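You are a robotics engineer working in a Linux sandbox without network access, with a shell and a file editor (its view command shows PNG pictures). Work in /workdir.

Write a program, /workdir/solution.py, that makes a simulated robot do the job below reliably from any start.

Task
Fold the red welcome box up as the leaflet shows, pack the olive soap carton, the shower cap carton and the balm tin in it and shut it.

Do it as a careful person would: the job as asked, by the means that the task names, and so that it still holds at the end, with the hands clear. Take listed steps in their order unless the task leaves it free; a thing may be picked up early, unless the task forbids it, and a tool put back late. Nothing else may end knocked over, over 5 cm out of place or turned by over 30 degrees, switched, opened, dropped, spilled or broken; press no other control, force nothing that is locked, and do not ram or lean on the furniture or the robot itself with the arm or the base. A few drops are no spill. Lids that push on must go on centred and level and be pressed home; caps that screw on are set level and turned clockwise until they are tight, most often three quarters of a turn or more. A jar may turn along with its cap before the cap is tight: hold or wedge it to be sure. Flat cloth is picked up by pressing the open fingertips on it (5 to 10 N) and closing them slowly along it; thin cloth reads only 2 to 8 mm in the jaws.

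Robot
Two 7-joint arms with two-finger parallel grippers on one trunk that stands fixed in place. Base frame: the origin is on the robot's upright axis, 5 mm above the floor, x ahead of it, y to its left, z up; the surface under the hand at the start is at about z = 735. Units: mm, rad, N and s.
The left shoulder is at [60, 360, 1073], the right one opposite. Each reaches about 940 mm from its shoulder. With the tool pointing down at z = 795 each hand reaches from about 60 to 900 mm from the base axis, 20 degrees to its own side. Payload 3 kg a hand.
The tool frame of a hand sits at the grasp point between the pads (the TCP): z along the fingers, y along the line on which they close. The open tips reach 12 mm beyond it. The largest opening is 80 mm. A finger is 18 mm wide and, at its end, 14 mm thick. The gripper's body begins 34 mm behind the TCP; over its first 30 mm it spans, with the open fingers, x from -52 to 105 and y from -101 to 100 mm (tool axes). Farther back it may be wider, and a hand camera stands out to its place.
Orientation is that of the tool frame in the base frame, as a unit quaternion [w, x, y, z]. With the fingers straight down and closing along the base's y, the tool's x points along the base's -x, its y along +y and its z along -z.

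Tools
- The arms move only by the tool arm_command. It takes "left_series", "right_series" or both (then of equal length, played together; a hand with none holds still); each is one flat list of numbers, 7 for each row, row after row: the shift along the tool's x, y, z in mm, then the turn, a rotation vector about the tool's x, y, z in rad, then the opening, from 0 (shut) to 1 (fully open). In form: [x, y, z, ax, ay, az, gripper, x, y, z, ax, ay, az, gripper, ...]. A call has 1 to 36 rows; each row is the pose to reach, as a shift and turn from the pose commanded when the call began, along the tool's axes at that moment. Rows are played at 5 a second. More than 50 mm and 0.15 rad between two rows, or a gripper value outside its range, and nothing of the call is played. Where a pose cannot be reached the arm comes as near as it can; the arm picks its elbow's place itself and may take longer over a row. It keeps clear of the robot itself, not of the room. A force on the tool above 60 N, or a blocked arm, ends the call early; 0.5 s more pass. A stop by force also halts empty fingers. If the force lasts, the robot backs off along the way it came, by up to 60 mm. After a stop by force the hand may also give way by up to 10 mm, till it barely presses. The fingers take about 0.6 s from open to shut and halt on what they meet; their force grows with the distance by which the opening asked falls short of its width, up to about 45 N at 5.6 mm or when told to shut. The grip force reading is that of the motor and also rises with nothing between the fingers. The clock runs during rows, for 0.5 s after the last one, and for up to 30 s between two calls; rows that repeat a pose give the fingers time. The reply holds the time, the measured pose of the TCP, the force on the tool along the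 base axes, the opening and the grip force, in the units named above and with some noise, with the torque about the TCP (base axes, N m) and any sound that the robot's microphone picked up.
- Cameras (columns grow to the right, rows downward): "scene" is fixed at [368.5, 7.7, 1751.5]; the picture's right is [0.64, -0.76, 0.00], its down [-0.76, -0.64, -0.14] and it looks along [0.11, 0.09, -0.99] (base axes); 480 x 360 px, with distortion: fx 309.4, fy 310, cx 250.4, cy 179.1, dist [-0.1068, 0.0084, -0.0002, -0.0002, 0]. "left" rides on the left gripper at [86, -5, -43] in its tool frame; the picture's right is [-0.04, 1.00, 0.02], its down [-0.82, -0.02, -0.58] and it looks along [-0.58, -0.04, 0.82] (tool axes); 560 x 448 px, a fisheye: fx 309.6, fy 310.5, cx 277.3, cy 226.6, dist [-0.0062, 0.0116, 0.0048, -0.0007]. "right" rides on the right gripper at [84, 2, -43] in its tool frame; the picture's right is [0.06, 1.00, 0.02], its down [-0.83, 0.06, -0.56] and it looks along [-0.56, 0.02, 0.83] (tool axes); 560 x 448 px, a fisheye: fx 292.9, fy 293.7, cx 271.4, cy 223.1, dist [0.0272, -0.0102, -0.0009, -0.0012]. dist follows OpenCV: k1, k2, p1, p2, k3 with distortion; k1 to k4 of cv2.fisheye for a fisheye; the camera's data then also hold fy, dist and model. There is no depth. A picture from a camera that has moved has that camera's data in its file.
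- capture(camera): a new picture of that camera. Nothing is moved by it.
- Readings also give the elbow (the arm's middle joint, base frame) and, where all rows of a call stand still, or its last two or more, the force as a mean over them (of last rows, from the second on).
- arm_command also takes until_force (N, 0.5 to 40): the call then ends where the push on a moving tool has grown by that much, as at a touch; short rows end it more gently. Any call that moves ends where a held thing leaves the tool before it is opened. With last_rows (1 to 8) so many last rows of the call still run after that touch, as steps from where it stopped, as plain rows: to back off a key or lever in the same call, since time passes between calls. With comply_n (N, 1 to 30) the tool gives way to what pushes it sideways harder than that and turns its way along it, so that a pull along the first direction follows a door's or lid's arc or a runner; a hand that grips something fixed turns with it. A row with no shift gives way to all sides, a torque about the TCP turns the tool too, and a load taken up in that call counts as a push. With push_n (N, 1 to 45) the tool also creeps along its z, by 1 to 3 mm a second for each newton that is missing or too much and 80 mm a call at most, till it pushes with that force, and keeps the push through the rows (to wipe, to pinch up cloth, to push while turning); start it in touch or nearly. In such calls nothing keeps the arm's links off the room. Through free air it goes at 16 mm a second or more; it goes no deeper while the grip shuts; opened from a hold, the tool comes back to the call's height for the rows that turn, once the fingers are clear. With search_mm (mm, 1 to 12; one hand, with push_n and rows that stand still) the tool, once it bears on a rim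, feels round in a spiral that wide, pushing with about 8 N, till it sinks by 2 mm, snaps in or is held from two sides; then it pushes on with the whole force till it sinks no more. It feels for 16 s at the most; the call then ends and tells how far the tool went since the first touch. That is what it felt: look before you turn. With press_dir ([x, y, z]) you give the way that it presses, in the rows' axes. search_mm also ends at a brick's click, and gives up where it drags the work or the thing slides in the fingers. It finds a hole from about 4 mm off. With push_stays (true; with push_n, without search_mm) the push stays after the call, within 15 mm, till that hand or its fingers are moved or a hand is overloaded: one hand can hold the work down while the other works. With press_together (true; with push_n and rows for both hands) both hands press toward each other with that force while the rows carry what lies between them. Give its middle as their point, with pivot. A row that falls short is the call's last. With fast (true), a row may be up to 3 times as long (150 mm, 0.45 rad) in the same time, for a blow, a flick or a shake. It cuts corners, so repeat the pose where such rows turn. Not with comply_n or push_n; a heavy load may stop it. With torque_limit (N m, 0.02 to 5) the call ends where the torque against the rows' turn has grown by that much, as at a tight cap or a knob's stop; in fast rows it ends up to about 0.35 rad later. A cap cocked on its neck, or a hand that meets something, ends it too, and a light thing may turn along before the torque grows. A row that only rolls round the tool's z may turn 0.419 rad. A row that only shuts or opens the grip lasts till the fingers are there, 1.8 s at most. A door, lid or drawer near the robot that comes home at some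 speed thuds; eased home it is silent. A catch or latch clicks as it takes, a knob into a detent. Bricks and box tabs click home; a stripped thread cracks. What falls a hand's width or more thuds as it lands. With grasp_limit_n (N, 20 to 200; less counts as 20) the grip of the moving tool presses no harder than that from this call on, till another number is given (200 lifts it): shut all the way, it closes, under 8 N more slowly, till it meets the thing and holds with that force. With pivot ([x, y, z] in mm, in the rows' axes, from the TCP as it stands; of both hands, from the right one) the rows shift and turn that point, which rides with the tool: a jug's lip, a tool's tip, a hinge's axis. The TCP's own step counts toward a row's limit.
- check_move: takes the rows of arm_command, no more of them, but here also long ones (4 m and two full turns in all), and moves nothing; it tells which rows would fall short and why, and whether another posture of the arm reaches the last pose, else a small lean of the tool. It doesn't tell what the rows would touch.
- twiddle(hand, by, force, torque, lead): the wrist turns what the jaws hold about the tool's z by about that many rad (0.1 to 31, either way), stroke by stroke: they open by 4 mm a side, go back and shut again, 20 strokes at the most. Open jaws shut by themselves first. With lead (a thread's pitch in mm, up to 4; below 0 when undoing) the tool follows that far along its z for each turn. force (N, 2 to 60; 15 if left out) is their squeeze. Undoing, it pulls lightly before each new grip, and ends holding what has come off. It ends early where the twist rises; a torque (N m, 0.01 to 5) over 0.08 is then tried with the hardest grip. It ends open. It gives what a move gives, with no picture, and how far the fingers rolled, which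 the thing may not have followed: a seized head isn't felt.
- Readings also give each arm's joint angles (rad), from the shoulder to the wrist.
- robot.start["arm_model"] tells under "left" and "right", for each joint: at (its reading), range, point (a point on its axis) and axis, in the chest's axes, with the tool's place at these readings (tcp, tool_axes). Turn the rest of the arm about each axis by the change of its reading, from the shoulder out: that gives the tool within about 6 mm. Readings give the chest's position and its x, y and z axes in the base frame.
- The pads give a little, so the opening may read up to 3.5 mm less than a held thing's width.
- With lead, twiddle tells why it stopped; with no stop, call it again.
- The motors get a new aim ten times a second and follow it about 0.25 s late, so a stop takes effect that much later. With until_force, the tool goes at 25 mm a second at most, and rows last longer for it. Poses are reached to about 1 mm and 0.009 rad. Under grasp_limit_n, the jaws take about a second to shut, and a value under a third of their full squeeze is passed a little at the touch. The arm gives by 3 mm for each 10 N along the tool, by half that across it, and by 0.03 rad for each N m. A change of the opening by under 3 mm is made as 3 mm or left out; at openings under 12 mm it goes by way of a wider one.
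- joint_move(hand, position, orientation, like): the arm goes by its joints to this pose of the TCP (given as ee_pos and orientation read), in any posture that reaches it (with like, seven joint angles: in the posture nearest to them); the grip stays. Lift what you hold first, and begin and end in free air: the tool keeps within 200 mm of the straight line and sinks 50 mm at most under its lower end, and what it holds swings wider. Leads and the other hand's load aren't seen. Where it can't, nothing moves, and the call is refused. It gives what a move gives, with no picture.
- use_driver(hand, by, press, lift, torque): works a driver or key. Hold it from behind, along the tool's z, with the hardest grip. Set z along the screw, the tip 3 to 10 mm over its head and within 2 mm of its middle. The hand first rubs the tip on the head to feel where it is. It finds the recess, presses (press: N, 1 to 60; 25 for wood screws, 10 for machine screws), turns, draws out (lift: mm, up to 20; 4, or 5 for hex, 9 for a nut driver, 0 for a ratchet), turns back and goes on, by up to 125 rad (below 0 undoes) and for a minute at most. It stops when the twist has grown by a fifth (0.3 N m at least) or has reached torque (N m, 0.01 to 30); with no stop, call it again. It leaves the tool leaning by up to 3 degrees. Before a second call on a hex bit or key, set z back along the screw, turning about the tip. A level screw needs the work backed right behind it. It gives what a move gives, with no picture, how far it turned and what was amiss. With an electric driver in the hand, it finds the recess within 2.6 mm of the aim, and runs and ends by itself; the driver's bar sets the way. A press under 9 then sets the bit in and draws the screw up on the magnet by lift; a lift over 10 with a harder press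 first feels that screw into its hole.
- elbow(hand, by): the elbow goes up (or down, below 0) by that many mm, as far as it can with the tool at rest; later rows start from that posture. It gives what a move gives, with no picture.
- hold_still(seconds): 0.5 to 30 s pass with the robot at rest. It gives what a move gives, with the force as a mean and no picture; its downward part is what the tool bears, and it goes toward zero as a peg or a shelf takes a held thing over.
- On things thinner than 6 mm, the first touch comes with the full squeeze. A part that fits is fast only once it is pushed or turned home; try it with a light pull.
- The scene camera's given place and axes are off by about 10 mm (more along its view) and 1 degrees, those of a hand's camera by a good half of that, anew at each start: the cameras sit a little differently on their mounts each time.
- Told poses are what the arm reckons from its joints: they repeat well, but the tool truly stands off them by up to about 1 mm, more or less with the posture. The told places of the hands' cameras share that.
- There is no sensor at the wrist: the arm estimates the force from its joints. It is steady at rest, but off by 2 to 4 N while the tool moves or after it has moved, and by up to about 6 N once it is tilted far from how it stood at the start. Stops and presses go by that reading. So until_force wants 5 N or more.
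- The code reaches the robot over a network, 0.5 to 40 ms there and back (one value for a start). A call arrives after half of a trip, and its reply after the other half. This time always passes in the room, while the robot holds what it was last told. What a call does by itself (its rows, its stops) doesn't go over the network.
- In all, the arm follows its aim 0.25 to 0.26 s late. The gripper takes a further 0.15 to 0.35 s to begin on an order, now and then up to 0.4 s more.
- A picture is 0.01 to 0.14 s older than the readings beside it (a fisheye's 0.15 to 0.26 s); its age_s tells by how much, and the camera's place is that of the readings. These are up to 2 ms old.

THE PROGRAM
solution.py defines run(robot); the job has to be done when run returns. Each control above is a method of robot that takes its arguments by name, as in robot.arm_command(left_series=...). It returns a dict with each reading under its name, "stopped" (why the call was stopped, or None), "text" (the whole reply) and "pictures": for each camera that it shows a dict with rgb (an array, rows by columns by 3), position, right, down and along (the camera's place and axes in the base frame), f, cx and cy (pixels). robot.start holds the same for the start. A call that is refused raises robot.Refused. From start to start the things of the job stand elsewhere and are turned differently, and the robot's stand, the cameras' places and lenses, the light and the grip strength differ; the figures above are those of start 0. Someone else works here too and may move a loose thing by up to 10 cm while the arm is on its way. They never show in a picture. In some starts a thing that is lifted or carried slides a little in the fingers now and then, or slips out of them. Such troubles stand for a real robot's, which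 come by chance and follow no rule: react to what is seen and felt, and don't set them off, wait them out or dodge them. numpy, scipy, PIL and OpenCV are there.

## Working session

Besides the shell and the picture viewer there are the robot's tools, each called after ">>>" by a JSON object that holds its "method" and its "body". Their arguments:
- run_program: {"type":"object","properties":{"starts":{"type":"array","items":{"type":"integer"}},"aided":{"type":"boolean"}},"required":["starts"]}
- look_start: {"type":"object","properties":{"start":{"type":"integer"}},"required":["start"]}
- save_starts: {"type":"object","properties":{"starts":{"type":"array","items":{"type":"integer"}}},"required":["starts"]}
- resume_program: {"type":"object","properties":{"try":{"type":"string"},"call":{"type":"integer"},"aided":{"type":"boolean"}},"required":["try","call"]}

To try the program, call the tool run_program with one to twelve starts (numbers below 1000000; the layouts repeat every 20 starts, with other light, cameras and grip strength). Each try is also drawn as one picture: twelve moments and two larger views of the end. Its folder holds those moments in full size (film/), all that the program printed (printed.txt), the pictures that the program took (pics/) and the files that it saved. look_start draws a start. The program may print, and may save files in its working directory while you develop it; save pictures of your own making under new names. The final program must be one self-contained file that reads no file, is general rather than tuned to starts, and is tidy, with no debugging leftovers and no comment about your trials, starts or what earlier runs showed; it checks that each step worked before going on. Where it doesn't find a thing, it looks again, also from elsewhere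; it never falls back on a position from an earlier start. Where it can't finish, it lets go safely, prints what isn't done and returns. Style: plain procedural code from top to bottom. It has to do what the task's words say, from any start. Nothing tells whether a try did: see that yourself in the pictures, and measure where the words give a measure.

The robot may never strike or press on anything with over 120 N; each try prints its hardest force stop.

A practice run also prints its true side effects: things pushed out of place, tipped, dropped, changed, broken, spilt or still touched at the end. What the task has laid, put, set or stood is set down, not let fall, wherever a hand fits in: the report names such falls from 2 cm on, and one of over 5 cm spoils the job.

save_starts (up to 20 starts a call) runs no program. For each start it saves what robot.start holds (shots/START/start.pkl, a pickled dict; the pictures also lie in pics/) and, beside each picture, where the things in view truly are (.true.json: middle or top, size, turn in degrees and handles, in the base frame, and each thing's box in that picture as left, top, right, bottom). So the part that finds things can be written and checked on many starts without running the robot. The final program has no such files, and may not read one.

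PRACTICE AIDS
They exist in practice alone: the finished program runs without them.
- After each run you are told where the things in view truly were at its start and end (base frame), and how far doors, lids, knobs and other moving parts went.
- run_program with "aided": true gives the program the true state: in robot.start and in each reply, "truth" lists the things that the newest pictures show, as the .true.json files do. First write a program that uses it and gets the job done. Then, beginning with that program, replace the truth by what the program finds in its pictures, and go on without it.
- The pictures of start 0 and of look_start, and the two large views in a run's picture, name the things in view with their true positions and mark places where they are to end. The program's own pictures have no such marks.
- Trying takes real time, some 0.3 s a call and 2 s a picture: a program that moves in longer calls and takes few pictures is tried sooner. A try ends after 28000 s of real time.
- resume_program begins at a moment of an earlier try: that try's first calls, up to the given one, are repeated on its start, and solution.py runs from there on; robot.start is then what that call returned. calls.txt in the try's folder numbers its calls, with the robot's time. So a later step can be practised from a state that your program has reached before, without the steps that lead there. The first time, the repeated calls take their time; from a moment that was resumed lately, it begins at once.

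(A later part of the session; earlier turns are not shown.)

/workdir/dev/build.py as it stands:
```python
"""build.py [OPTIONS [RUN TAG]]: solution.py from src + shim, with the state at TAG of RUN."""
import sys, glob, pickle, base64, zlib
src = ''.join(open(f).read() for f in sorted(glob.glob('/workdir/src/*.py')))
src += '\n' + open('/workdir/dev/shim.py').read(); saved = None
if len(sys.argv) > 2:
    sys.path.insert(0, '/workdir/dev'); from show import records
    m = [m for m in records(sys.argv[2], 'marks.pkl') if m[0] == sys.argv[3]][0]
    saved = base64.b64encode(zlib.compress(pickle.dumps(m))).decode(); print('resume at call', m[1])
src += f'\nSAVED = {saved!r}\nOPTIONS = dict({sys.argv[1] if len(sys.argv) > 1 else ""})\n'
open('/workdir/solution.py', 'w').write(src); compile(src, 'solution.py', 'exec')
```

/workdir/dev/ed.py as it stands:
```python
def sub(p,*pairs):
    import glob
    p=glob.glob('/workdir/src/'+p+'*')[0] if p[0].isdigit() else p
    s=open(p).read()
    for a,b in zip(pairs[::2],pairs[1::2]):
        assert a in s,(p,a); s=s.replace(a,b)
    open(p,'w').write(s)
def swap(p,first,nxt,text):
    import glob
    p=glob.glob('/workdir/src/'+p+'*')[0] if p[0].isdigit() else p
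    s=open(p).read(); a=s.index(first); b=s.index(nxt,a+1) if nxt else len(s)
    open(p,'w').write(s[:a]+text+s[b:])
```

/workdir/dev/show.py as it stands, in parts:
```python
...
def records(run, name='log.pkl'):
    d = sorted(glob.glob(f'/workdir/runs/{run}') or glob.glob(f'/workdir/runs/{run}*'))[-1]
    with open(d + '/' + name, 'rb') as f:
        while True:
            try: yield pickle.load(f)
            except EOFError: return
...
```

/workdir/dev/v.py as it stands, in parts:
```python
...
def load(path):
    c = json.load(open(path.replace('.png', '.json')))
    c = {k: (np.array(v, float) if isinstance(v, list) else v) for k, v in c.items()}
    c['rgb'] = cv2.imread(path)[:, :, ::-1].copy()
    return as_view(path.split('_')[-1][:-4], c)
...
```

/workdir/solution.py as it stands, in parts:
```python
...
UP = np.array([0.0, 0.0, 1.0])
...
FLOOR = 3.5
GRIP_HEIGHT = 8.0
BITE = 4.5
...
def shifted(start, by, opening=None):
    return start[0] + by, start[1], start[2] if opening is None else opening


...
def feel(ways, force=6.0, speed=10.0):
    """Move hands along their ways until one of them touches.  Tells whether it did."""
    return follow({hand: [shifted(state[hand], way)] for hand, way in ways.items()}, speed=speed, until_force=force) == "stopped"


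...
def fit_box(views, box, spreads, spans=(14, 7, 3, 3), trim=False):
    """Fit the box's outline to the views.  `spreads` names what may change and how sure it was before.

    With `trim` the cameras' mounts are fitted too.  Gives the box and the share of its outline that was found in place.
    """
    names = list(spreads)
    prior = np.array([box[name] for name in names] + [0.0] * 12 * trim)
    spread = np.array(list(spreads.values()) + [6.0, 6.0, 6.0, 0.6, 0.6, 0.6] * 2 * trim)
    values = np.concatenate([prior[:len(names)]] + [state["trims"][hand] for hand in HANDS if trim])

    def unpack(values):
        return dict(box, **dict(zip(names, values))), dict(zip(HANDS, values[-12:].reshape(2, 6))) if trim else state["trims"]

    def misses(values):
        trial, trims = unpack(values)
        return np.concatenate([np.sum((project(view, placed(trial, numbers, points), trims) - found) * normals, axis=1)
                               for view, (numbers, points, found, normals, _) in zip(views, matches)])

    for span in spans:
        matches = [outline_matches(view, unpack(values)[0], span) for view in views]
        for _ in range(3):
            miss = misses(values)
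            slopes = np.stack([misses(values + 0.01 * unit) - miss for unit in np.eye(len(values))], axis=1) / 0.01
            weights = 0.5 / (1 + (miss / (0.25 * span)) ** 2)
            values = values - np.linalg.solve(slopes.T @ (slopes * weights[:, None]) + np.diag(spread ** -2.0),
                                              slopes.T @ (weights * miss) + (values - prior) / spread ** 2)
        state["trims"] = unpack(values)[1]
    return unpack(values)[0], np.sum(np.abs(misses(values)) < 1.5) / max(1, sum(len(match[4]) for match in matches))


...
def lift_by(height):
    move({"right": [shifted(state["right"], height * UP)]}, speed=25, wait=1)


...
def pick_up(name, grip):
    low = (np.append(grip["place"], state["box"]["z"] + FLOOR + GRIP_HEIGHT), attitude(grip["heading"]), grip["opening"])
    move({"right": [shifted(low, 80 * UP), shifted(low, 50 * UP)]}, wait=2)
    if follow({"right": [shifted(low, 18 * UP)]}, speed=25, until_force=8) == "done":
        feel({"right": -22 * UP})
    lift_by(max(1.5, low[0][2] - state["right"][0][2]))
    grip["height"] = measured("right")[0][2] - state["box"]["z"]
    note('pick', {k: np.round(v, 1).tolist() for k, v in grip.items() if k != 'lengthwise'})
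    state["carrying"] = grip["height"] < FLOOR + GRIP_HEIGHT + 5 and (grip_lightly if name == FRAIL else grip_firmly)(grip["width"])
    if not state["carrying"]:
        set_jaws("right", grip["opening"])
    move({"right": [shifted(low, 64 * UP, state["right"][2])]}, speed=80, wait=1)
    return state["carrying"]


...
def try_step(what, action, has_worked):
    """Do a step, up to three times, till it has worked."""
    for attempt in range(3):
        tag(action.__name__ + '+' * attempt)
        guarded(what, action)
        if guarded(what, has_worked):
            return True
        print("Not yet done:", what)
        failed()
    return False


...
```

>>> {"method": "resume_program", "body": {"try": "066_start58", "call": 413, "aided": true}}

```text
start 58: the program ran to its end; ended at 920 s after 26 calls; force stops 0; side effects: none; picture: runs/068_start58/film.png
truly, at the start (base frame, mm): red welcome box middle [567.0, 247.0, 741.0], turned 164.0 degrees; olive soap carton middle [529.0, -200.0, 753.0], turned 131.0 degrees; red welcome box inside top [567.0, 245.0, 742.0], turned 164.0 degrees; shower cap carton middle [634.0, -197.0, 752.0], turned -31.0 degrees; balm tin middle [459.0, -164.0, 751.0], turned 43.0 degrees; red welcome box front wall middle [593.0, 336.0, 741.0], turned to -0.0 degrees (shut 90.0, open 0.0); red welcome box wall top middle [601.0, 363.0, 741.0], turned to -0.0 degrees (shut 90.0, open 0.0); red welcome box inner wall middle [609.0, 391.0, 741.0], turned to -0.0 degrees (shut 90.0, open 0.0); red welcome box right front ear middle [485.0, 367.0, 741.0], turned to -0.0 degrees (shut 90.0, open 0.0); red welcome box right side middle [460.0, 278.0, 741.0], turned to -0.0 degrees (shut 90.0, open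 0.0); red welcome box left front ear middle [701.0, 305.0, 741.0], turned to -0.0 degrees (shut 90.0, open 0.0); toiletries tray middle [549.0, -189.0, 745.0], turned 72.0 degrees; red welcome box left side middle [675.0, 216.0, 741.0], turned to -0.0 degrees (shut 90.0, open 0.0); red welcome box back wall middle [542.0, 158.0, 741.0], turned to -0.0 degrees (shut 90.0, open 0.0); red welcome box right back ear middle [434.0, 190.0, 741.0], turned to 0.0 degrees (shut 90.0, open 0.0); red welcome box left back ear middle [650.0, 128.0, 741.0], turned to 0.0 degrees (shut 90.0, open 0.0)
truly, at the end (base frame, mm): red welcome box middle [540.0, 47.0, 741.0], turned 3.0 degrees; red welcome box right back ear middle [596.0, 113.0, 766.0], turned to 89.5 degrees (shut 90.0, open 0.0); red welcome box left lid wing middle [458.0, 48.0, 772.0], turned to 88.8 degrees (shut 90.0, open 0.0); red welcome box left side middle [454.0, 44.0, 766.0], turned to 89.3 degrees (shut 90.0, open 0.0); red welcome box right lid wing middle [623.0, 55.0, 772.0], turned to 88.5 degrees (shut 90.0, open 0.0); red welcome box wall top middle [543.0, -16.0, 792.0], turned to 89.1 degrees (shut 90.0, open 0.0); red welcome box right side middle [627.0, 51.0, 766.0], turned to 89.4 degrees (shut 90.0, open 0.0); red welcome box back wall middle [537.0, 115.0, 766.0], turned to 87.8 degrees (shut 90.0, open 0.0); red welcome box lid middle [540.0, 54.0, 791.0], turned to 92.5 degrees (shut 90.0, open 0.0); red welcome box lid flap middle [543.0, -8.0, 770.0], turned to 87.2 degrees (shut 90.0, open 0.0); red welcome box front wall middle [543.0, -19.0, 766.0], turned to 89.4 degrees (shut 90.0, open 0.0); red welcome box inner wall middle [543.0, -12.0, 767.0], turned to 90.1 degrees (shut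 90.0, open 0.0); toiletries tray middle [550.0, -189.0, 745.0], turned 72.0 degrees; box leaflet middle [930.0, 33.0, 872.0], turned -88.0 degrees; yellow t-shirt middle [760.0, 563.0, 767.0], its own corners (two of the hem, then the upper outer ends) [[697.0, 578.0, 741.0], [729.0, 493.0, 741.0], [761.0, 467.0, 740.0], [713.0, 643.0, 740.0]], the middle of its top edge [861.0, 547.0, 741.0], 20% lying open
truly, parts that move: red welcome box front wall turns from 90 (shut) to 0 (open) degrees: -0 at the start, -0 to 91.4 on the way, 89.4 at the end; red welcome box wall top turns from 90 (shut) to 0 (open) degrees: -0 at the start, -0.3 to 97.9 on the way, 89.1 at the end; red welcome box inner wall turns from 90 (shut) to 0 (open) degrees: -0 at the start, -0.1 to 110.1 on the way, 90.1 at the end; red welcome box right front ear turns from 90 (shut) to 0 (open) degrees: -0 at the start, -12.9 to 151.2 on the way, 89.6 at the end; red welcome box right side turns from 90 (shut) to 0 (open) degrees: -0 at the start, -0 to 140.8 on the way, 89.4 at the end; red welcome box left front ear turns from 90 (shut) to 0 (open) degrees: -0 at the start, -11.4 to 153.8 on the way, 89.6 at the end; red welcome box left side turns from 90 (shut) to 0 (open) degrees: -0 at the start, -0 to 140.1 on the way, 89.3 at the end; red welcome box back wall turns from 90 (shut) to 0 (open) degrees: -0 at the start, -0.7 to 90.5 on the way, 87.8 at the end
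```

```bash
cd /workdir && cat > dev/slide.py <<'E'
import sys,glob,os; sys.path.insert(0,'/workdir/dev')
from show import records
import numpy as np
from scipy.spatial.transform import Rotation as R
for d in sorted(sum([glob.glob(f'/workdir/runs/{a}*') for a in sys.argv[1:]],[])):
    if not os.path.exists(d+'/log.pkl'): continue
    out={}
    for r in records(os.path.basename(d),'log.pkl'):
        if r['tag'].startswith('pack ') and 'right_ee_pos' in r:
            for o in r.get('truth',[]):
                if o['name'][:4]==r['tag'][5:9] and 'centre' in o and o['centre'][2]-r['box']['z']>19:
                    w,x,y,z=r['right_orientation']; v=R.from_quat([x,y,z,w]).as_matrix().T@(np.array(o['centre'])-r['right_ee_pos'])
                    if np.linalg.norm(v)<40: out.setdefault(o['name'][:4],[]).append([*v,o['tilt']])
    print(os.path.basename(d),' '.join(f"{k}:z{v[0][2]:.0f} d{np.round(np.array(v[-1])-v[0]).astype(int).tolist()}".replace(' ','') for k,v in out.items()))
E
python3 dev/slide.py 039 047 057 059 063 066
```

```text
039_start1 
039_start5 
039_start6 oliv:z10d[1,-1,-1,0] show:z12d[-1,0,-1,0] balm:z12d[0,0,0,1]
039_start8 
047_start40 
047_start43 
047_start44 
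047_start45 
047_start49 
047_start52 oliv:z10d[0,1,0,0] show:z12d[0,0,0,0]
047_start55 
047_start56 oliv:z10d[-1,0,1,0] show:z11d[0,0,0,0] balm:z11d[0,0,0,0]
057_start40 oliv:z7d[1,0,0,0] show:z8d[0,0,1,0] balm:z13d[-1,0,1,1]
057_start41 oliv:z10d[-1,0,1,0] show:z11d[0,-1,0,0] balm:z10d[0,0,0,0]
057_start43 oliv:z10d[0,0,0,0] show:z11d[-1,1,0,0] balm:z11d[-1,0,1,0]
057_start45 oliv:z11d[2,1,0,0] show:z11d[0,-1,0,0] balm:z9d[-1,-1,0,0]
057_start49 oliv:z9d[-1,0,0,0] show:z12d[1,-1,0,1] balm:z10d[-1,1,0,0]
057_start52 oliv:z10d[-1,0,-1,0] show:z12d[0,0,0,0] balm:z12d[1,1,0,0]
059_start42 
059_start47 oliv:z11d[0,0,-1,0] show:z9d[0,0,1,0] balm:z12d[-1,0,0,0]
059_start48 
059_start50 
059_start55 
059_start65 oliv:z11d[-1,-1,1,1] show:z11d[1,0,-1,0] balm:z10d[0,0,0,0]
059_start72 oliv:z10d[0,0,0,0] show:z11d[-1,1,1,0] balm:z12d[0,0,1,0]
063_start42 oliv:z8d[1,-1,-1,0] show:z9d[-1,0,0,0] balm:z9d[0,0,1,0]
063_start48 oliv:z10d[0,0,-1,0] show:z12d[0,-1,-1,0] balm:z12d[-1,-1,1,0]
063_start50 oliv:z9d[-1,0,0,0] show:z10d[0,0,0,0] balm:z11d[1,-1,0,0]
063_start51 oliv:z8d[0,0,0,0] show:z10d[1,1,0,0] balm:z9d[-1,0,0,0]
063_start53 oliv:z11d[-2,-1,6,1] show:z11d[0,0,0,0] balm:z11d[0,0,0,0]
063_start55 oliv:z10d[1,0,1,0] show:z12d[1,1,0,0] balm:z9d[0,0,0,0]
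066_start54 oliv:z10d[0,0,0,0] show:z10d[1,0,0,0] balm:z11d[0,0,0,1]
066_start57 oliv:z12d[0,0,0,0] show:z14d[-1,1,-1,0] balm:z12d[1,1,0,0]
066_start58 oliv:z9d[0,0,1,0] show:z13d[-1,0,0,0] balm:z11d[0,0,0,0]
066_start59 oliv:z9d[0,0,0,0] show:z13d[0,1,-1,0] balm:z11d[0,0,0,0]
066_start60 oliv:z11d[1,1,3,0] show:z13d[0,-1,0,0] balm:z12d[1,1,0,2]
066_start75 oliv:z12d[0,0,0,0] show:z11d[-1,0,0,0] balm:z11d[0,0,1,0]
```

```bash
cd /workdir && python3 - <<'E'
import json,glob,numpy as np
out=[]
for d in sorted(glob.glob('/workdir/shots/*')):
    T={}
    for f in glob.glob(d+'/**/*.true.json',recursive=True):
        t=json.load(open(f)); t=t if isinstance(t,list) else t.get('things',t)
        T.update({o['name']:o for o in t})
    if 'toiletries tray' in T and 'shower cap carton' in T:
        tr,c=T['toiletries tray'],T['shower cap carton']
        a=np.radians(tr['yaw']); R=np.array([[np.cos(a),-np.sin(a)],[np.sin(a),np.cos(a)]])
        b=np.radians(c['yaw']); ax=np.array([np.cos(b),np.sin(b)]); n=np.array([-ax[1],ax[0]])
        free=[]
        for s in (1,-1):
            for r in range(30,90):
                P=np.array([(np.array(c['centre'][:2])+s*r*ax+k*n-tr['centre'][:2])@R for k in(-9,9)])
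                if (np.abs(P)>np.array(tr['size'][:2])/2-3).any(): break
            free.append(r-30)
        out.append(min(free))
print(tr['size'],c['size'],sorted(out))
E
```

```text
[127.0, 267.0, 12.0] [60.0, 40.0, 18.0] [10, 10, 12, 12, 12, 12, 12, 13, 13, 15, 15, 15, 15, 15, 16, 23, 24, 26, 26, 27, 27, 37, 37, 37, 37, 41, 41, 59, 59, 59, 59]
```

```bash
cd /workdir && python3 - <<'E'
import sys; sys.path.insert(0,'dev')
from ed import *
sub('10','GRIP_HEIGHT = 8.0','GRIP_HEIGHT = 6.5')
sub('70','lift_by(max(1.5, low','lift_by(max(0.8, low','FLOOR + GRIP_HEIGHT + 5 and','FLOOR + GRIP_HEIGHT + 6.5 and','shifted(low, 18 * UP)]}, speed=25, until_force=8) == "done":\n        feel({"right": -22 * UP})','shifted(low, 19 * UP)]}, speed=25, until_force=8) == "done":\n        feel({"right": -22 * UP})')
E
cat > dev/final.py <<'E'
"""final.py: solution.py from src without the development calls."""
import glob, re
src = '\n\n\n'.join(open(f).read().strip('\n') for f in sorted(glob.glob('/workdir/src/*.py'))) + '\n'
src = re.sub(r"(?m)^ *(note\(|tag\(|seen\(|failed\(\)|steps = begin\().*\n", '', src)
src = src.replace('for attempt in range(3):', 'for _ in range(3):')
open('/workdir/solution.py', 'w').write(src); compile(src, 'solution.py', 'exec')
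print(len(src.splitlines()), 'lines', max(map(len, src.splitlines())), 'wide')
E
python3 dev/build.py "tolerate=8"
```

```text
(no output)
```

>>> {"method": "run_program", "body": {"starts": [61,63,64,85,66,67,69,76], "aided": true}}

```text
start 61: the program ran to its end; ended at 825 s after 383 calls; force stops 0; side effects: none; picture: runs/069_start61/film.png
truly, at the start (base frame, mm): red welcome box middle [469.0, 268.0, 738.0], turned -10.0 degrees; olive soap carton middle [461.0, -18.0, 751.0], turned -38.0 degrees; red welcome box inside top [469.0, 270.0, 740.0], turned -10.0 degrees; shower cap carton middle [384.0, -62.0, 750.0], turned -19.0 degrees; balm tin middle [541.0, -16.0, 749.0], turned -73.0 degrees; toiletries tray middle [468.0, -37.0, 743.0], turned -66.0 degrees; red welcome box right back ear middle [595.0, 339.0, 738.0], turned to 0.0 degrees (shut 90.0, open 0.0); fire extinguisher middle [745.0, -283.0, 906.0], turned -171.0 degrees; red welcome box back wall middle [485.0, 359.0, 738.0], turned to -0.0 degrees (shut 90.0, open 0.0); red welcome box right side middle [580.0, 249.0, 738.0], turned to -0.0 degrees (shut 90.0, open 0.0); red welcome box right lid wing middle [600.0, 430.0, 738.0], turned to 0.0 degrees (shut 90.0, open 0.0); red welcome box inner wall middle [444.0, 121.0, 738.0], turned to -0.0 degrees (shut 90.0, open 0.0); red welcome box lid middle [500.0, 445.0, 738.0], turned to -0.0 degrees (shut 90.0, open 0.0); box leaflet middle [766.0, 214.0, 870.0], turned -98.0 degrees; red welcome box wall top middle [448.0, 149.0, 738.0], turned to -0.0 degrees (shut 90.0, open 0.0); red welcome box right front ear middle [564.0, 158.0, 738.0], turned to -0.0 degrees (shut 90.0, open 0.0)
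truly, at the end (base frame, mm): red welcome box right back ear middle [539.0, 240.0, 764.0], turned to 89.5 degrees (shut 90.0, open 0.0); red welcome box left side middle [396.0, 175.0, 764.0], turned to 89.7 degrees (shut 90.0, open 0.0); red welcome box left lid wing middle [400.0, 180.0, 767.0], turned to 89.1 degrees (shut 90.0, open 0.0); red welcome box wall top middle [483.0, 113.0, 789.0], turned to 89.0 degrees (shut 90.0, open 0.0); red welcome box right lid wing middle [564.0, 182.0, 767.0], turned to 90.0 degrees (shut 90.0, open 0.0); red welcome box right side middle [568.0, 177.0, 764.0], turned to 90.4 degrees (shut 90.0, open 0.0); red welcome box back wall middle [481.0, 244.0, 764.0], turned to 87.7 degrees (shut 90.0, open 0.0); red welcome box lid middle [482.0, 183.0, 786.0], turned to 95.0 degrees (shut 90.0, open 0.0); red welcome box front wall middle [483.0, 109.0, 764.0], turned to 89.4 degrees (shut 90.0, open 0.0); red welcome box inner wall middle [483.0, 117.0, 764.0], turned to 90.2 degrees (shut 90.0, open 0.0); red welcome box lid flap middle [483.0, 121.0, 762.0], turned to 84.7 degrees (shut 90.0, open 0.0); box leaflet middle [766.0, 214.0, 870.0], turned -98.0 degrees; toiletries tray middle [467.0, -37.0, 743.0], turned -66.0 degrees; yellow t-shirt middle [587.0, 691.0, 765.0], its own corners (two of the hem, then the upper outer ends) [[522.0, 699.0, 739.0], [564.0, 617.0, 739.0], [599.0, 595.0, 738.0], [530.0, 765.0, 738.0]], the middle of its top edge [689.0, 686.0, 739.0], 20% lying open
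truly, parts that move: red welcome box right back ear turns from 90 (shut) to 0 (open) degrees: 0 at the start, -11.6 to 152.2 on the way, 89.5 at the end; red welcome box back wall turns from 90 (shut) to 0 (open) degrees: -0 at the start, -0.5 to 90.5 on the way, 87.7 at the end; red welcome box right side turns from 90 (shut) to 0 (open) degrees: -0 at the start, -0 to 140.2 on the way, 90.4 at the end; red welcome box right lid wing turns from 90 (shut) to 0 (open) degrees: 0 at the start, 0 to 153.8 on the way, 90 at the end; red welcome box inner wall turns from 90 (shut) to 0 (open) degrees: -0 at the start, -0.1 to 109.4 on the way, 90.2 at the end; red welcome box lid turns from 90 (shut) to 0 (open) degrees: -0 at the start, -0.3 to 95 on the way, 95 at the end; red welcome box wall top turns from 90 (shut) to 0 (open) degrees: -0 at the start, -0.4 to 97.6 on the way, 89 at the end; red welcome box right front ear turns from 90 (shut) to 0 (open) degrees: -0 at the start, -11.7 to 153.6 on the way, 89.6 at the end

start 63: the program ran to its end; ended at 421 s after 208 calls; force stops 0; side effects: none; picture: runs/069_start63/film.png
truly, at the start (base frame, mm): red welcome box middle [461.0, 357.0, 734.0], turned 8.0 degrees; olive soap carton middle [429.0, -38.0, 748.0], turned 5.0 degrees; red welcome box inside top [461.0, 359.0, 736.0], turned 8.0 degrees; shower cap carton middle [400.0, -103.0, 746.0], turned 88.0 degrees; balm tin middle [392.0, -196.0, 746.0], turned -33.0 degrees; red welcome box front wall middle [474.0, 266.0, 734.0], turned to -0.0 degrees (shut 90.0, open 0.0); toiletries tray middle [412.0, -105.0, 739.0], turned 163.0 degrees; red welcome box right side middle [572.0, 372.0, 734.0], turned to -0.0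 degrees (shut 90.0, open 0.0); red welcome box wall top middle [478.0, 237.0, 734.0], turned to -0.0 degrees (shut 90.0, open 0.0); red welcome box right front ear middle [585.0, 281.0, 734.0], turned to -0.0 degrees (shut 90.0, open 0.0); red welcome box back wall middle [449.0, 449.0, 734.0], turned to -0.0 degrees (shut 90.0, open 0.0); red welcome box inner wall middle [481.0, 209.0, 734.0], turned to -0.0 degrees (shut 90.0, open 0.0); fire extinguisher middle [663.0, -349.0, 899.0], turned -178.0 degrees; red welcome box left side middle [350.0, 342.0, 734.0], turned to -0.0 degrees (shut 90.0, open 0.0); red welcome box right back ear middle [560.0, 463.0, 734.0], turned to 0.0 degrees (shut 90.0, open 0.0); red welcome box left front ear middle [363.0, 251.0, 734.0], turned to -0.0 degrees (shut 90.0, open 0.0)
truly, at the end (base frame, mm): red welcome box middle [439.0, 142.0, 734.0], turned -10.0 degrees; olive soap carton middle [429.0, -38.0, 748.0], turned 5.0 degrees; red welcome box inside top [440.0, 143.0, 736.0], turned -10.0 degrees; shower cap carton middle [400.0, -103.0, 746.0], turned 88.0 degrees; balm tin middle [392.0, -196.0, 746.0], turned -33.0 degrees; red welcome box wall top middle [428.0, 79.0, 786.0], turned to 88.7 degrees (shut 90.0, open 0.0); red welcome box right side middle [524.0, 127.0, 760.0], turned to 90.6 degrees (shut 90.0, open 0.0); red welcome box front wall middle [427.0, 76.0, 760.0], turned to 89.4 degrees (shut 90.0, open 0.0); red welcome box inner wall middle [429.0, 83.0, 760.0], turned to 90.5 degrees (shut 90.0, open 0.0); red welcome box right back ear middle [507.0, 195.0, 760.0], turned to 87.1 degrees (shut 90.0, open 0.0); toiletries tray middle [412.0, -105.0, 739.0], turned 163.0 degrees; red welcome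 box left side middle [354.0, 157.0, 760.0], turned to 89.2 degrees (shut 90.0, open 0.0); red welcome box back wall middle [454.0, 227.0, 751.0], turned to 40.4 degrees (shut 90.0, open 0.0); red welcome box left back ear middle [393.0, 217.0, 760.0], turned to 85.4 degrees (shut 90.0, open 0.0); red welcome box right lid wing middle [566.0, 276.0, 809.0], turned to 0.5 degrees (shut 90.0, open 0.0); box leaflet middle [743.0, 155.0, 866.0], turned -97.0 degrees
truly, parts that move: red welcome box front wall turns from 90 (shut) to 0 (open) degrees: -0 at the start, -0 to 91.4 on the way, 89.4 at the end; red welcome box right side turns from 90 (shut) to 0 (open) degrees: -0 at the start, -0 to 140.6 on the way, 90.6 at the end; red welcome box wall top turns from 90 (shut) to 0 (open) degrees: -0 at the start, -0 to 97.4 on the way, 88.7 at the end; red welcome box right front ear turns from 90 (shut) to 0 (open) degrees: -0 at the start, -12.4 to 154.5 on the way, 89.6 at the end; red welcome box back wall turns from 90 (shut) to 0 (open) degrees: -0 at the start, -0.8 to 90.5 on the way, 40.4 at the end; red welcome box inner wall turns from 90 (shut) to 0 (open) degrees: -0 at the start, -0.1 to 109.4 on the way, 90.5 at the end; red welcome box left side turns from 90 (shut) to 0 (open) degrees: -0 at the start, -0 to 139.5 on the way, 89.2 at the end; red welcome box right back ear turns from 90 (shut) to 0 (open) degrees: 0 at the start, -12.4 to 152.2 on the way, 87.1 at the end
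Trouble when trying to crease the back wall: a hand could not reach its place
Trouble when trying to crease the back wall: a hand could not reach its place
Not yet done: crease the back wall
Trouble when trying to crease the back wall: a hand could not reach its place
Trouble when trying to crease the back wall: a hand could not reach its place
Not yet done: crease the back wall
Trouble when trying to crease the back wall: a hand could not reach its place
Trouble when trying to crease the back wall: a hand could not reach its place
Not yet done: crease the back wall

start 64: the program ran to its end; ended at 739 s after 351 calls; force stops 0; side effects: none; picture: runs/069_start64/film.png
truly, at the start (base frame, mm): red welcome box middle [523.0, 251.0, 751.0], turned 24.0 degrees; olive soap carton middle [650.0, -154.0, 763.0], turned -111.0 degrees; red welcome box inside top [523.0, 253.0, 753.0], turned 24.0 degrees; shower cap carton middle [571.0, -209.0, 762.0], turned -126.0 degrees; balm tin middle [474.0, -228.0, 763.0], turned -5.0 degrees; toiletries tray middle [572.0, -197.0, 755.0], turned 109.0 degrees; fire extinguisher middle [677.0, -421.0, 917.0], turned 177.0 degrees; red welcome box left side middle [421.0, 206.0, 751.0], turned to -0.0 degrees (shut 90.0, open 0.0); red welcome box back wall middle [486.0, 336.0, 751.0], turned to -0.0 degrees (shut 90.0, open 0.0); red welcome box left back ear middle [384.0, 290.0, 751.0], turned to 0.0 degrees (shut 90.0, open 0.0); red welcome box front wall middle [560.0, 167.0, 751.0], turned to -0.0 degrees (shut 90.0, open 0.0); red welcome box left front ear middle [458.0, 121.0, 751.0], turned to -0.0 degrees (shut 90.0, open 0.0); red welcome box wall top middle [572.0, 140.0,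 751.0], turned to -0.0 degrees (shut 90.0, open 0.0); red welcome box inner wall middle [583.0, 114.0, 751.0], turned to -0.0 degrees (shut 90.0, open 0.0); red welcome box right side middle [626.0, 296.0, 751.0], turned to -0.0 degrees (shut 90.0, open 0.0); red welcome box lid middle [452.0, 415.0, 751.0], turned to -0.0 degrees (shut 90.0, open 0.0)
truly, at the end (base frame, mm): red welcome box middle [535.0, 53.0, 751.0], turned 0.0 degrees; olive soap carton middle [650.0, -154.0, 763.0], turned -111.0 degrees; red welcome box inside top [535.0, 55.0, 753.0], turned 0.0 degrees; shower cap carton middle [571.0, -209.0, 762.0], turned -126.0 degrees; balm tin middle [474.0, -228.0, 763.0], turned -5.0 degrees; red welcome box lid flap middle [535.0, 247.0, 883.0], turned to 66.0 degrees (shut 90.0, open 0.0); red welcome box right lid wing middle [617.0, 196.0, 840.0], turned to 90.2 degrees (shut 90.0, open 0.0); red welcome box lid middle [535.0, 206.0, 824.0], turned to -0.1 degrees (shut 90.0, open 0.0); red welcome box left lid wing middle [453.0, 196.0, 840.0], turned to 89.8 degrees (shut 90.0, open 0.0); red welcome box left side middle [448.0, 53.0, 777.0], turned to 89.2 degrees (shut 90.0, open 0.0); box leaflet middle [795.0, 193.0, 882.0], turned -86.0 degrees; red welcome box wall top middle [535.0, -11.0, 802.0], turned to 89.2 degrees (shut 90.0, open 0.0); red welcome box left back ear middle [477.0, 118.0, 777.0], turned to 85.4 degrees (shut 90.0, open 0.0); red welcome box right back ear middle [593.0, 118.0, 777.0], turned to 86.4 degrees (shut 90.0, open 0.0); red welcome box inner wall middle [535.0, -7.0, 777.0], turned to 90.0 degrees (shut 90.0, open 0.0); red welcome box front wall middle [535.0, -14.0, 777.0], turned to 89.4 degrees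 (shut 90.0, open 0.0)
truly, parts that move: red welcome box left side turns from 90 (shut) to 0 (open) degrees: -0 at the start, -0 to 139.9 on the way, 89.2 at the end; red welcome box back wall turns from 90 (shut) to 0 (open) degrees: -0 at the start, -0.6 to 90.5 on the way, 40.1 at the end; red welcome box left back ear turns from 90 (shut) to 0 (open) degrees: 0 at the start, -11.1 to 152.2 on the way, 85.4 at the end; red welcome box front wall turns from 90 (shut) to 0 (open) degrees: -0 at the start, -0 to 91.4 on the way, 89.4 at the end; red welcome box left front ear turns from 90 (shut) to 0 (open) degrees: -0 at the start, -11.1 to 151.2 on the way, 89.6 at the end; red welcome box wall top turns from 90 (shut) to 0 (open) degrees: -0 at the start, -0 to 97.3 on the way, 89.2 at the end; red welcome box inner wall turns from 90 (shut) to 0 (open) degrees: -0 at the start, -0 to 108.9 on the way, 90 at the end; red welcome box right side turns from 90 (shut) to 0 (open) degrees: -0 at the start, -0 to 140.6 on the way, 90 at the end
Trouble when trying to pack the toiletries: the olive soap carton was not found
Not yet done: pack the toiletries
Trouble when trying to pack the toiletries: the olive soap carton was not found
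Not yet done: pack the toiletries
Trouble when trying to pack the toiletries: the olive soap carton was not found
Not yet done: pack the toiletries
Left undone: pack the toiletries, shut the lid

start 85: the program ran to its end; ended at 607 s after 282 calls; force stops 0; side effects: none; picture: runs/069_start85/film.png
truly, at the start (base frame, mm): red welcome box middle [571.0, 239.0, 732.0], turned -7.0 degrees; olive soap carton middle [733.0, -164.0, 744.0], turned -75.0 degrees; red welcome box inside top [571.0, 241.0, 734.0], turned -7.0 degrees; shower cap carton middle [643.0, -168.0, 744.0], turned 122.0 degrees; balm tin middle [574.0, -180.0, 744.0], turned -84.0 degrees; fire extinguisher middle [736.0, -398.0, 899.0], turned 173.0 degrees; red welcome box right side middle [683.0, 227.0, 732.0], turned to -0.0 degrees (shut 90.0, open 0.0); box leaflet middle [838.0, 165.0, 863.0], turned -93.0 degrees; red welcome box front wall middle [561.0, 148.0, 732.0], turned to -0.0 degrees (shut 90.0, open 0.0); red welcome box right front ear middle [672.0, 135.0, 732.0], turned to -0.0 degrees (shut 90.0, open 0.0); red welcome box wall top middle [557.0, 119.0, 732.0], turned to -0.0 degrees (shut 90.0, open 0.0); red welcome box back wall middle [582.0, 331.0, 732.0], turned to -0.0 degrees (shut 90.0, open 0.0); red welcome box right back ear middle [693.0, 318.0, 732.0], turned to 0.0 degrees (shut 90.0, open 0.0); red welcome box inner wall middle [554.0, 91.0, 732.0], turned to -0.0 degrees (shut 90.0, open 0.0); toiletries tray middle [652.0, -172.0, 737.0], turned 85.0 degrees; red welcome box left side middle [460.0, 252.0, 732.0], turned to -0.0 degrees (shut 90.0, open 0.0)
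truly, at the end (base frame, mm): red welcome box middle [640.0, 18.0, 774.0], turned 76.0 degrees; olive soap carton middle [733.0, -164.0, 744.0], turned -75.0 degrees; red welcome box inside top [638.0, 18.0, 774.0], turned 76.0 degrees; shower cap carton middle [643.0, -168.0, 744.0], turned 122.0 degrees; balm tin middle [574.0, -180.0, 744.0], turned -84.0 degrees; red welcome box left lid wing middle [458.0, -22.0, 751.0], turned to 89.9 degrees (shut 90.0, open 0.0); red welcome box left back ear middle [562.0, -23.0, 754.0], turned to 88.0 degrees (shut 90.0, open 0.0); red welcome box lid middle [480.0, 57.0, 732.0], turned to -0.0 degrees (shut 90.0, open 0.0); red welcome box lid flap middle [412.0, 73.0, 751.0], turned to 65.5 degrees (shut 90.0, open 0.0); red welcome box left side middle [604.0, -63.0, 794.0], turned to 89.1 degrees (shut 90.0, open 0.0); red welcome box back wall middle [565.0, 36.0, 732.0], turned to 39.0 degrees (shut 90.0, open 0.0); red welcome box right lid wing middle [496.0, 137.0, 751.0], turned to 90.6 degrees (shut 90.0, open 0.0); red welcome box right back ear middle [590.0, 90.0, 753.0], turned to 88.1 degrees (shut 90.0, open 0.0); red welcome box wall top middle [657.0, 14.0, 854.0], turned to 89.0 degrees (shut 90.0, open 0.0); red welcome box right side middle [644.0, 106.0, 794.0], turned to 90.4 degrees (shut 90.0, open 0.0); red welcome box inner wall middle [669.0, 11.0, 832.0], turned to 90.2 degrees (shut 90.0, open 0.0)
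truly, parts that move: red welcome box right side turns from 90 (shut) to 0 (open) degrees: -0 at the start, -0 to 142.5 on the way, 90.4 at the end; red welcome box front wall turns from 90 (shut) to 0 (open) degrees: -0 at the start, -0 to 91.4 on the way, 89.4 at the end; red welcome box right front ear turns from 90 (shut) to 0 (open) degrees: -0 at the start, -17.7 to 153.1 on the way, 89.6 at the end; red welcome box wall top turns from 90 (shut) to 0 (open) degrees: -0 at the start, -0 to 97.9 on the way, 89 at the end; red welcome box back wall turns from 90 (shut) to 0 (open) degrees: -0 at the start, -1.4 to 90.5 on the way, 39 at the end; red welcome box right back ear turns from 90 (shut) to 0 (open) degrees: 0 at the start, -17.7 to 156.7 on the way, 88.1 at the end; red welcome box inner wall turns from 90 (shut) to 0 (open) degrees: -0 at the start, -0 to 108.9 on the way, 90.2 at the end; red welcome box left side turns from 90 (shut) to 0 (open) degrees: -0 at the start, -0 to 139.7 on the way, 89.1 at the end
Trouble when trying to fold the lid's wings: a hand met something on its way
Trouble when trying to fold the lid's wings: a hand met something on its way
Not yet done: fold the lid's wings
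Trouble when trying to fold the lid's wings: a hand met something on its way
Trouble when trying to fold the lid's wings: a hand met something on its way
Not yet done: fold the lid's wings
Trouble when trying to fold the lid's wings: a hand met something on its way
Trouble when trying to fold the lid's wings: a hand met something on its way
Not yet done: fold the lid's wings

start 66: the program ran to its end; ended at 878 s after 404 calls; force stops 0; side effects: none; picture: runs/069_start66/film.png
truly, at the start (base frame, mm): red welcome box middle [564.0, 238.0, 742.0], turned -168.0 degrees; olive soap carton middle [622.0, -252.0, 754.0], turned 123.0 degrees; red welcome box inside top [565.0, 237.0, 743.0], turned -168.0 degrees; shower cap carton middle [703.0, -272.0, 753.0], turned -88.0 degrees; balm tin middle [562.0, -172.0, 753.0], turned -33.0 degrees; toiletries tray middle [625.0, -229.0, 747.0], turned 66.0 degrees; fire extinguisher middle [672.0, -490.0, 908.0], turned 169.0 degrees; red welcome box right side middle [455.0, 215.0, 742.0], turned to -0.0 degrees (shut 90.0, open 0.0); red welcome box lid flap middle [617.0, -18.0, 742.0], turned to 0.0 degrees (shut 90.0, open 0.0); red welcome box right front ear middle [436.0, 306.0, 742.0], turned to -0.0 degrees (shut 90.0, open 0.0); red welcome box front wall middle [546.0, 329.0, 742.0], turned to -0.0 degrees (shut 90.0, open 0.0); red welcome box right back ear middle [473.0, 126.0, 742.0], turned to 0.0 degrees (shut 90.0, open 0.0); red welcome box back wall middle [583.0, 148.0, 742.0], turned to -0.0 degrees (shut 90.0, open 0.0); red welcome box wall top middle [540.0, 357.0, 742.0], turned to -0.0 degrees (shut 90.0, open 0.0); red welcome box inner wall middle [534.0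, 385.0, 742.0], turned to -0.0 degrees (shut 90.0, open 0.0); red welcome box left side middle [674.0, 261.0, 742.0], turned to -0.0 degrees (shut 90.0, open 0.0)
truly, at the end (base frame, mm): red welcome box right back ear middle [601.0, 110.0, 767.0], turned to 89.5 degrees (shut 90.0, open 0.0); red welcome box left front ear middle [488.0, -19.0, 768.0], turned to 89.6 degrees (shut 90.0, open 0.0); red welcome box left lid wing middle [462.0, 49.0, 772.0], turned to 90.1 degrees (shut 90.0, open 0.0); red welcome box left side middle [457.0, 44.0, 767.0], turned to 89.5 degrees (shut 90.0, open 0.0); red welcome box wall top middle [545.0, -18.0, 793.0], turned to 89.1 degrees (shut 90.0, open 0.0); red welcome box right lid wing middle [626.0, 52.0, 772.0], turned to 89.6 degrees (shut 90.0, open 0.0); red welcome box right side middle [630.0, 47.0, 767.0], turned to 90.3 degrees (shut 90.0, open 0.0); red welcome box back wall middle [543.0, 113.0, 767.0], turned to 87.6 degrees (shut 90.0, open 0.0); red welcome box lid middle [544.0, 53.0, 791.0], turned to 93.8 degrees (shut 90.0, open 0.0); red welcome box front wall middle [545.0, -21.0, 767.0], turned to 89.4 degrees (shut 90.0, open 0.0); red welcome box lid flap middle [545.0, -9.0, 769.0], turned to 85.8 degrees (shut 90.0, open 0.0); red welcome box inner wall middle [545.0, -14.0, 768.0], turned to 90.2 degrees (shut 90.0, open 0.0); box leaflet middle [895.0, 42.0, 873.0], turned -94.0 degrees; toiletries tray middle [627.0, -235.0, 747.0], turned 67.0 degrees; yellow t-shirt middle [858.0, 480.0, 768.0], its own corners (two of the hem, then the upper outer ends) [[799.0, 509.0, 742.0], [811.0, 418.0, 742.0], [836.0, 386.0, 741.0], [830.0, 569.0, 741.0]], the middle of its top edge [952.0, 441.0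, 742.0], 20% lying open
truly, parts that move: red welcome box right side turns from 90 (shut) to 0 (open) degrees: -0 at the start, -0.1 to 140.2 on the way, 90.3 at the end; red welcome box lid flap turns from 90 (shut) to 0 (open) degrees: 0 at the start, -0.1 to 115 on the way, 85.8 at the end; red welcome box right front ear turns from 90 (shut) to 0 (open) degrees: -0 at the start, -11.7 to 152.9 on the way, 89.6 at the end; red welcome box front wall turns from 90 (shut) to 0 (open) degrees: -0 at the start, -0 to 91.4 on the way, 89.4 at the end; red welcome box right back ear turns from 90 (shut) to 0 (open) degrees: 0 at the start, -11.7 to 153 on the way, 89.5 at the end; red welcome box back wall turns from 90 (shut) to 0 (open) degrees: -0 at the start, -0.4 to 90.6 on the way, 87.6 at the end; red welcome box wall top turns from 90 (shut) to 0 (open) degrees: -0 at the start, -0.3 to 97.3 on the way, 89.1 at the end; red welcome box inner wall turns from 90 (shut) to 0 (open) degrees: -0 at the start, -0 to 109 on the way, 90.2 at the end

start 67: the program ran to its end; ended at 841 s after 389 calls; force stops 0; side effects: none; picture: runs/069_start67/film.png
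truly, at the start (base frame, mm): red welcome box middle [574.0, 186.0, 736.0], turned 154.0 degrees; olive soap carton middle [487.0, -168.0, 748.0], turned -112.0 degrees; red welcome box inside top [573.0, 184.0, 738.0], turned 154.0 degrees; shower cap carton middle [396.0, -194.0, 748.0], turned 30.0 degrees; balm tin middle [559.0, -169.0, 748.0], turned -10.0 degrees; red welcome box front wall middle [614.0, 269.0, 736.0], turned to -0.0 degrees (shut 90.0, open 0.0); red welcome box right side middle [473.0, 234.0, 736.0], turned to -0.0 degrees (shut 90.0, open 0.0); red welcome box back wall middle [534.0, 103.0, 736.0], turned to -0.0 degrees (shut 90.0, open 0.0); red welcome box wall top middle [626.0, 295.0, 736.0], turned to -0.0 degrees (shut 90.0, open 0.0); red welcome box right front ear middle [513.0, 318.0, 736.0], turned to -0.0 degrees (shut 90.0, open 0.0); red welcome box left side middle [675.0, 138.0, 736.0], turned to -0.0 degrees (shut 90.0, open 0.0); red welcome box right back ear middle [433.0, 151.0, 736.0], turned to 0.0 degrees (shut 90.0, open 0.0); red welcome box inner wall middle [638.0, 321.0, 736.0], turned to -0.0 degrees (shut 90.0, open 0.0); red welcome box left front ear middle [715.0, 221.0, 736.0], turned to -0.0 degrees (shut 90.0, open 0.0); red welcome box left back ear middle [635.0, 55.0, 736.0], turned to 0.0 degrees (shut 90.0, open 0.0); fire extinguisher middle [613.0, -507.0, 902.0], turned 170.0 degrees
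truly, at the end (base frame, mm): red welcome box wall top middle [507.0, -13.0, 787.0], turned to 89.0 degrees (shut 90.0, open 0.0); red welcome box left lid wing middle [436.0, 67.0, 768.0], turned to 89.5 degrees (shut 90.0, open 0.0); red welcome box left side middle [431.0, 63.0, 762.0], turned to 89.3 degrees (shut 90.0, open 0.0); red welcome box back wall middle [527.0, 116.0, 762.0], turned to 87.5 degrees (shut 90.0, open 0.0); red welcome box right lid wing middle [598.0, 41.0, 768.0], turned to 89.5 degrees (shut 90.0, open 0.0); red welcome box lid flap middle [508.0, -5.0, 765.0], turned to 86.8 degrees (shut 90.0, open 0.0); red welcome box front wall middle [506.0, -17.0, 762.0], turned to 89.4 degrees (shut 90.0, open 0.0); red welcome box inner wall middle [507.0, -9.0, 762.0], turned to 90.2 degrees (shut 90.0, open 0.0); red welcome box lid middle [518.0, 57.0, 787.0], turned to 92.9 degrees (shut 90.0, open 0.0); red welcome box right side middle [602.0, 36.0, 762.0], turned to 90.0 degrees (shut 90.0, open 0.0); toiletries tray middle [473.0, -184.0, 741.0], turned -98.0 degrees; box leaflet middle [811.0, 10.0, 867.0], turned -113.0 degrees; yellow t-shirt middle [786.0, 466.0, 763.0], its own corners (two of the hem, then the upper outer ends) [[727.0, 495.0, 736.0], [740.0, 404.0, 736.0], [765.0, 372.0, 736.0], [757.0, 555.0, 736.0]], the middle of its top edge [880.0, 428.0, 737.0], 20% lying open
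truly, parts that move: red welcome box front wall turns from 90 (shut) to 0 (open) degrees: -0 at the start, -0 to 91.4 on the way, 89.4 at the end; red welcome box right side turns from 90 (shut) to 0 (open) degrees: -0 at the start, -0 to 140.3 on the way, 90 at the end; red welcome box back wall turns from 90 (shut) to 0 (open) degrees: -0 at the start, -0.5 to 90.5 on the way, 87.5 at the end; red welcome box wall top turns from 90 (shut) to 0 (open) degrees: -0 at the start, -0.1 to 98.3 on the way, 89 at the end; red welcome box right front ear turns from 90 (shut) to 0 (open) degrees: -0 at the start, -11.9 to 153.3 on the way, 89.6 at the end; red welcome box left side turns from 90 (shut) to 0 (open) degrees: -0 at the start, -0 to 141.2 on the way, 89.3 at the end; red welcome box right back ear turns from 90 (shut) to 0 (open) degrees: 0 at the start, -11.9 to 153.2 on the way, 89.5 at the end; red welcome box inner wall turns from 90 (shut) to 0 (open) degrees: -0 at the start, -0 to 108.6 on the way, 90.2 at the end

start 69: the program ran to its end; ended at 1397 s after 714 calls; force stops 0; side effects: none; picture: runs/069_start69/film.png
truly, at the start (base frame, mm): red welcome box middle [487.0, 215.0, 744.0], turned 175.0 degrees; olive soap carton middle [485.0, -209.0, 757.0], turned -108.0 degrees; red welcome box inside top [487.0, 213.0, 746.0], turned 175.0 degrees; shower cap carton middle [418.0, -177.0, 756.0], turned -166.0 degrees; balm tin middle [563.0, -210.0, 756.0], turned 167.0 degrees; toiletries tray middle [497.0, -204.0, 749.0], turned -100.0 degrees; red welcome box left side middle [599.0, 205.0, 744.0], turned to -0.0 degrees (shut 90.0, open 0.0); box leaflet middle [794.0, 129.0, 875.0], turned -96.0 degrees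; red welcome box left front ear middle [606.0, 298.0, 744.0], turned to -0.0 degrees (shut 90.0, open 0.0); red welcome box lid flap middle [466.0, -46.0, 744.0], turned to 0.0 degrees (shut 90.0, open 0.0); red welcome box left back ear middle [591.0, 114.0, 744.0], turned to 0.0 degrees (shut 90.0, open 0.0); fire extinguisher middle [625.0, -500.0, 907.0], turned 171.0 degrees; red welcome box front wall middle [495.0, 307.0, 744.0], turned to -0.0 degrees (shut 90.0, open 0.0); red welcome box back wall middle [480.0, 123.0, 744.0], turned to -0.0 degrees (shut 90.0, open 0.0); red welcome box wall top middle [497.0, 335.0, 744.0], turned to -0.0 degrees (shut 90.0, open 0.0); red welcome box inner wall middle [500.0, 364.0, 744.0], turned to -0.0 degrees (shut 90.0, open 0.0)
truly, at the end (base frame, mm): red welcome box middle [526.0, 53.0, 744.0], turned -10.0 degrees; olive soap carton middle [491.0, -201.0, 757.0], turned -108.0 degrees; red welcome box inside top [526.0, 54.0, 746.0], turned -10.0 degrees; shower cap carton middle [419.0, -174.0, 756.0], turned -166.0 degrees; balm tin middle [569.0, -203.0, 756.0], turned 167.0 degrees; red welcome box lid flap middle [559.0, 246.0, 875.0], turned to 66.0 degrees (shut 90.0, open 0.0); red welcome box right lid wing middle [631.0, 181.0, 832.0], turned to 90.2 degrees (shut 90.0, open 0.0); red welcome box lid middle [552.0, 204.0, 816.0], turned to -0.1 degrees (shut 90.0, open 0.0); red welcome box left side middle [440.0, 68.0, 770.0], turned to 89.2 degrees (shut 90.0, open 0.0); red welcome box wall top middle [515.0, -10.0, 795.0], turned to 89.2 degrees (shut 90.0, open 0.0); red welcome box left lid wing middle [470.0, 209.0, 832.0], turned to 90.1 degrees (shut 90.0, open 0.0); box leaflet middle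 [794.0, 129.0, 875.0], turned -96.0 degrees; red welcome box left back ear middle [479.0, 127.0, 770.0], turned to 85.7 degrees (shut 90.0, open 0.0); red welcome box inner wall middle [515.0, -6.0, 770.0], turned to 90.0 degrees (shut 90.0, open 0.0); red welcome box front wall middle [514.0, -13.0, 770.0], turned to 89.4 degrees (shut 90.0, open 0.0); red welcome box right back ear middle [594.0, 106.0, 770.0], turned to 87.0 degrees (shut 90.0, open 0.0)
truly, parts that move: red welcome box left side turns from 90 (shut) to 0 (open) degrees: -0 at the start, -0 to 139.5 on the way, 89.2 at the end; red welcome box left front ear turns from 90 (shut) to 0 (open) degrees: -0 at the start, -10.3 to 153 on the way, 89.6 at the end; red welcome box lid flap turns from 90 (shut) to 0 (open) degrees: 0 at the start, 0 to 115.6 on the way, 66 at the end; red welcome box left back ear turns from 90 (shut) to 0 (open) degrees: 0 at the start, -10.3 to 152.6 on the way, 85.7 at the end; red welcome box front wall turns from 90 (shut) to 0 (open) degrees: -0 at the start, -0 to 91.3 on the way, 89.4 at the end; red welcome box back wall turns from 90 (shut) to 0 (open) degrees: -0 at the start, -0.8 to 90.5 on the way, 39.4 at the end; red welcome box wall top turns from 90 (shut) to 0 (open) degrees: -0 at the start, -0 to 97.7 on the way, 89.2 at the end; red welcome box inner wall turns from 90 (shut) to 0 (open) degrees: -0 at the start, -0 to 110 on the way, 90 at the end
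Not yet done: pack the toiletries
Not yet done: pack the toiletries
Not yet done: pack the toiletries
Left undone: pack the toiletries, shut the lid

start 76: the program ran to its end; ended at 785 s after 371 calls; force stops 0; side effects: none; picture: runs/069_start76/film.png
truly, at the start (base frame, mm): red welcome box middle [586.0, 183.0, 733.0], turned 28.0 degrees; olive soap carton middle [685.0, -223.0, 744.0], turned -76.0 degrees; red welcome box inside top [585.0, 185.0, 734.0], turned 28.0 degrees; shower cap carton middle [665.0, -144.0, 744.0], turned 71.0 degrees; balm tin middle [702.0, -39.0, 744.0], turned 177.0 degrees; red welcome box left back ear middle [444.0, 213.0, 733.0], turned to 0.0 degrees (shut 90.0, open 0.0); red welcome box left side middle [486.0, 131.0, 733.0], turned to -0.0 degrees (shut 90.0, open 0.0); red welcome box back wall middle [543.0, 265.0, 733.0], turned to -0.0 degrees (shut 90.0, open 0.0); red welcome box left lid wing middle [412.0, 298.0, 733.0], turned to 0.0 degrees (shut 90.0, open 0.0); red welcome box lid middle [503.0, 342.0, 733.0], turned to -0.0 degrees (shut 90.0, open 0.0); red welcome box left front ear middle [529.0, 49.0, 733.0], turned to -0.0 degrees (shut 90.0, open 0.0); red welcome box front wall middle [628.0, 101.0, 733.0], turned to -0.0 degrees (shut 90.0, open 0.0); red welcome box wall top middle [642.0, 76.0, 733.0], turned to -0.0 degrees (shut 90.0, open 0.0); red welcome box right back ear middle [643.0, 316.0, 733.0], turned to 0.0 degrees (shut 90.0, open 0.0); red welcome box right side middle [685.0, 235.0, 733.0], turned to -0.0 degrees (shut 90.0, open 0.0); red welcome box inner wall middle [655.0, 50.0, 733.0], turned to -0.0 degrees (shut 90.0, open 0.0)
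truly, at the end (base frame, mm): red welcome box middle [566.0, 114.0, 733.0], turned 1.0 degrees; red welcome box right back ear middle [622.0, 178.0, 758.0], turned to 89.5 degrees (shut 90.0, open 0.0); red welcome box left lid wing middle [484.0, 116.0, 765.0], turned to 90.0 degrees (shut 90.0, open 0.0); red welcome box left side middle [479.0, 112.0, 759.0], turned to 89.3 degrees (shut 90.0, open 0.0); red welcome box wall top middle [567.0, 50.0, 784.0], turned to 89.3 degrees (shut 90.0, open 0.0); red welcome box right lid wing middle [647.0, 120.0, 765.0], turned to 90.5 degrees (shut 90.0, open 0.0); red welcome box right side middle [652.0, 115.0, 759.0], turned to 90.1 degrees (shut 90.0, open 0.0); red welcome box back wall middle [564.0, 181.0, 759.0], turned to 87.5 degrees (shut 90.0, open 0.0); red welcome box lid flap middle [567.0, 58.0, 763.0], turned to 86.6 degrees (shut 90.0, open 0.0); red welcome box lid middle [566.0, 121.0, 784.0], turned to 92.4 degrees (shut 90.0, open 0.0); red welcome box front wall middle [567.0, 47.0, 759.0], turned to 89.5 degrees (shut 90.0, open 0.0); red welcome box inner wall middle [567.0, 54.0, 759.0], turned to 90.5 degrees (shut 90.0, open 0.0); toiletries tray middle [691.0, -138.0, 737.0], turned -12.0 degrees; box leaflet middle [987.0, 92.0, 864.0], turned -80.0 degrees; yellow t-shirt middle [752.0, 591.0, 759.0], its own corners (two of the hem, then the upper outer ends) [[687.0, 592.0, 733.0], [736.0, 515.0, 733.0], [772.0, 496.0, 733.0], [689.0, 659.0, 733.0]], the middle of its top edge [854.0, 595.0, 733.0], 20% lying open
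truly, parts that move: red welcome box left back ear turns from 90 (shut) to 0 (open) degrees: 0 at the start, -11.9 to 153.3 on the way, 89.5 at the end; red welcome box left side turns from 90 (shut) to 0 (open) degrees: -0 at the start, -0 to 140.3 on the way, 89.3 at the end; red welcome box back wall turns from 90 (shut) to 0 (open) degrees: -0 at the start, -0.6 to 90.5 on the way, 87.5 at the end; red welcome box left lid wing turns from 90 (shut) to 0 (open) degrees: 0 at the start, 0 to 154 on the way, 90 at the end; red welcome box lid turns from 90 (shut) to 0 (open) degrees: -0 at the start, -0.6 to 92.4 on the way, 92.4 at the end; red welcome box left front ear turns from 90 (shut) to 0 (open) degrees: -0 at the start, -11.9 to 152.7 on the way, 89.6 at the end; red welcome box front wall turns from 90 (shut) to 0 (open) degrees: -0 at the start, -0 to 91.4 on the way, 89.5 at the end; red welcome box wall top turns from 90 (shut) to 0 (open) degrees: -0 at the start, -0.2 to 97.7 on the way, 89.3 at the end
```

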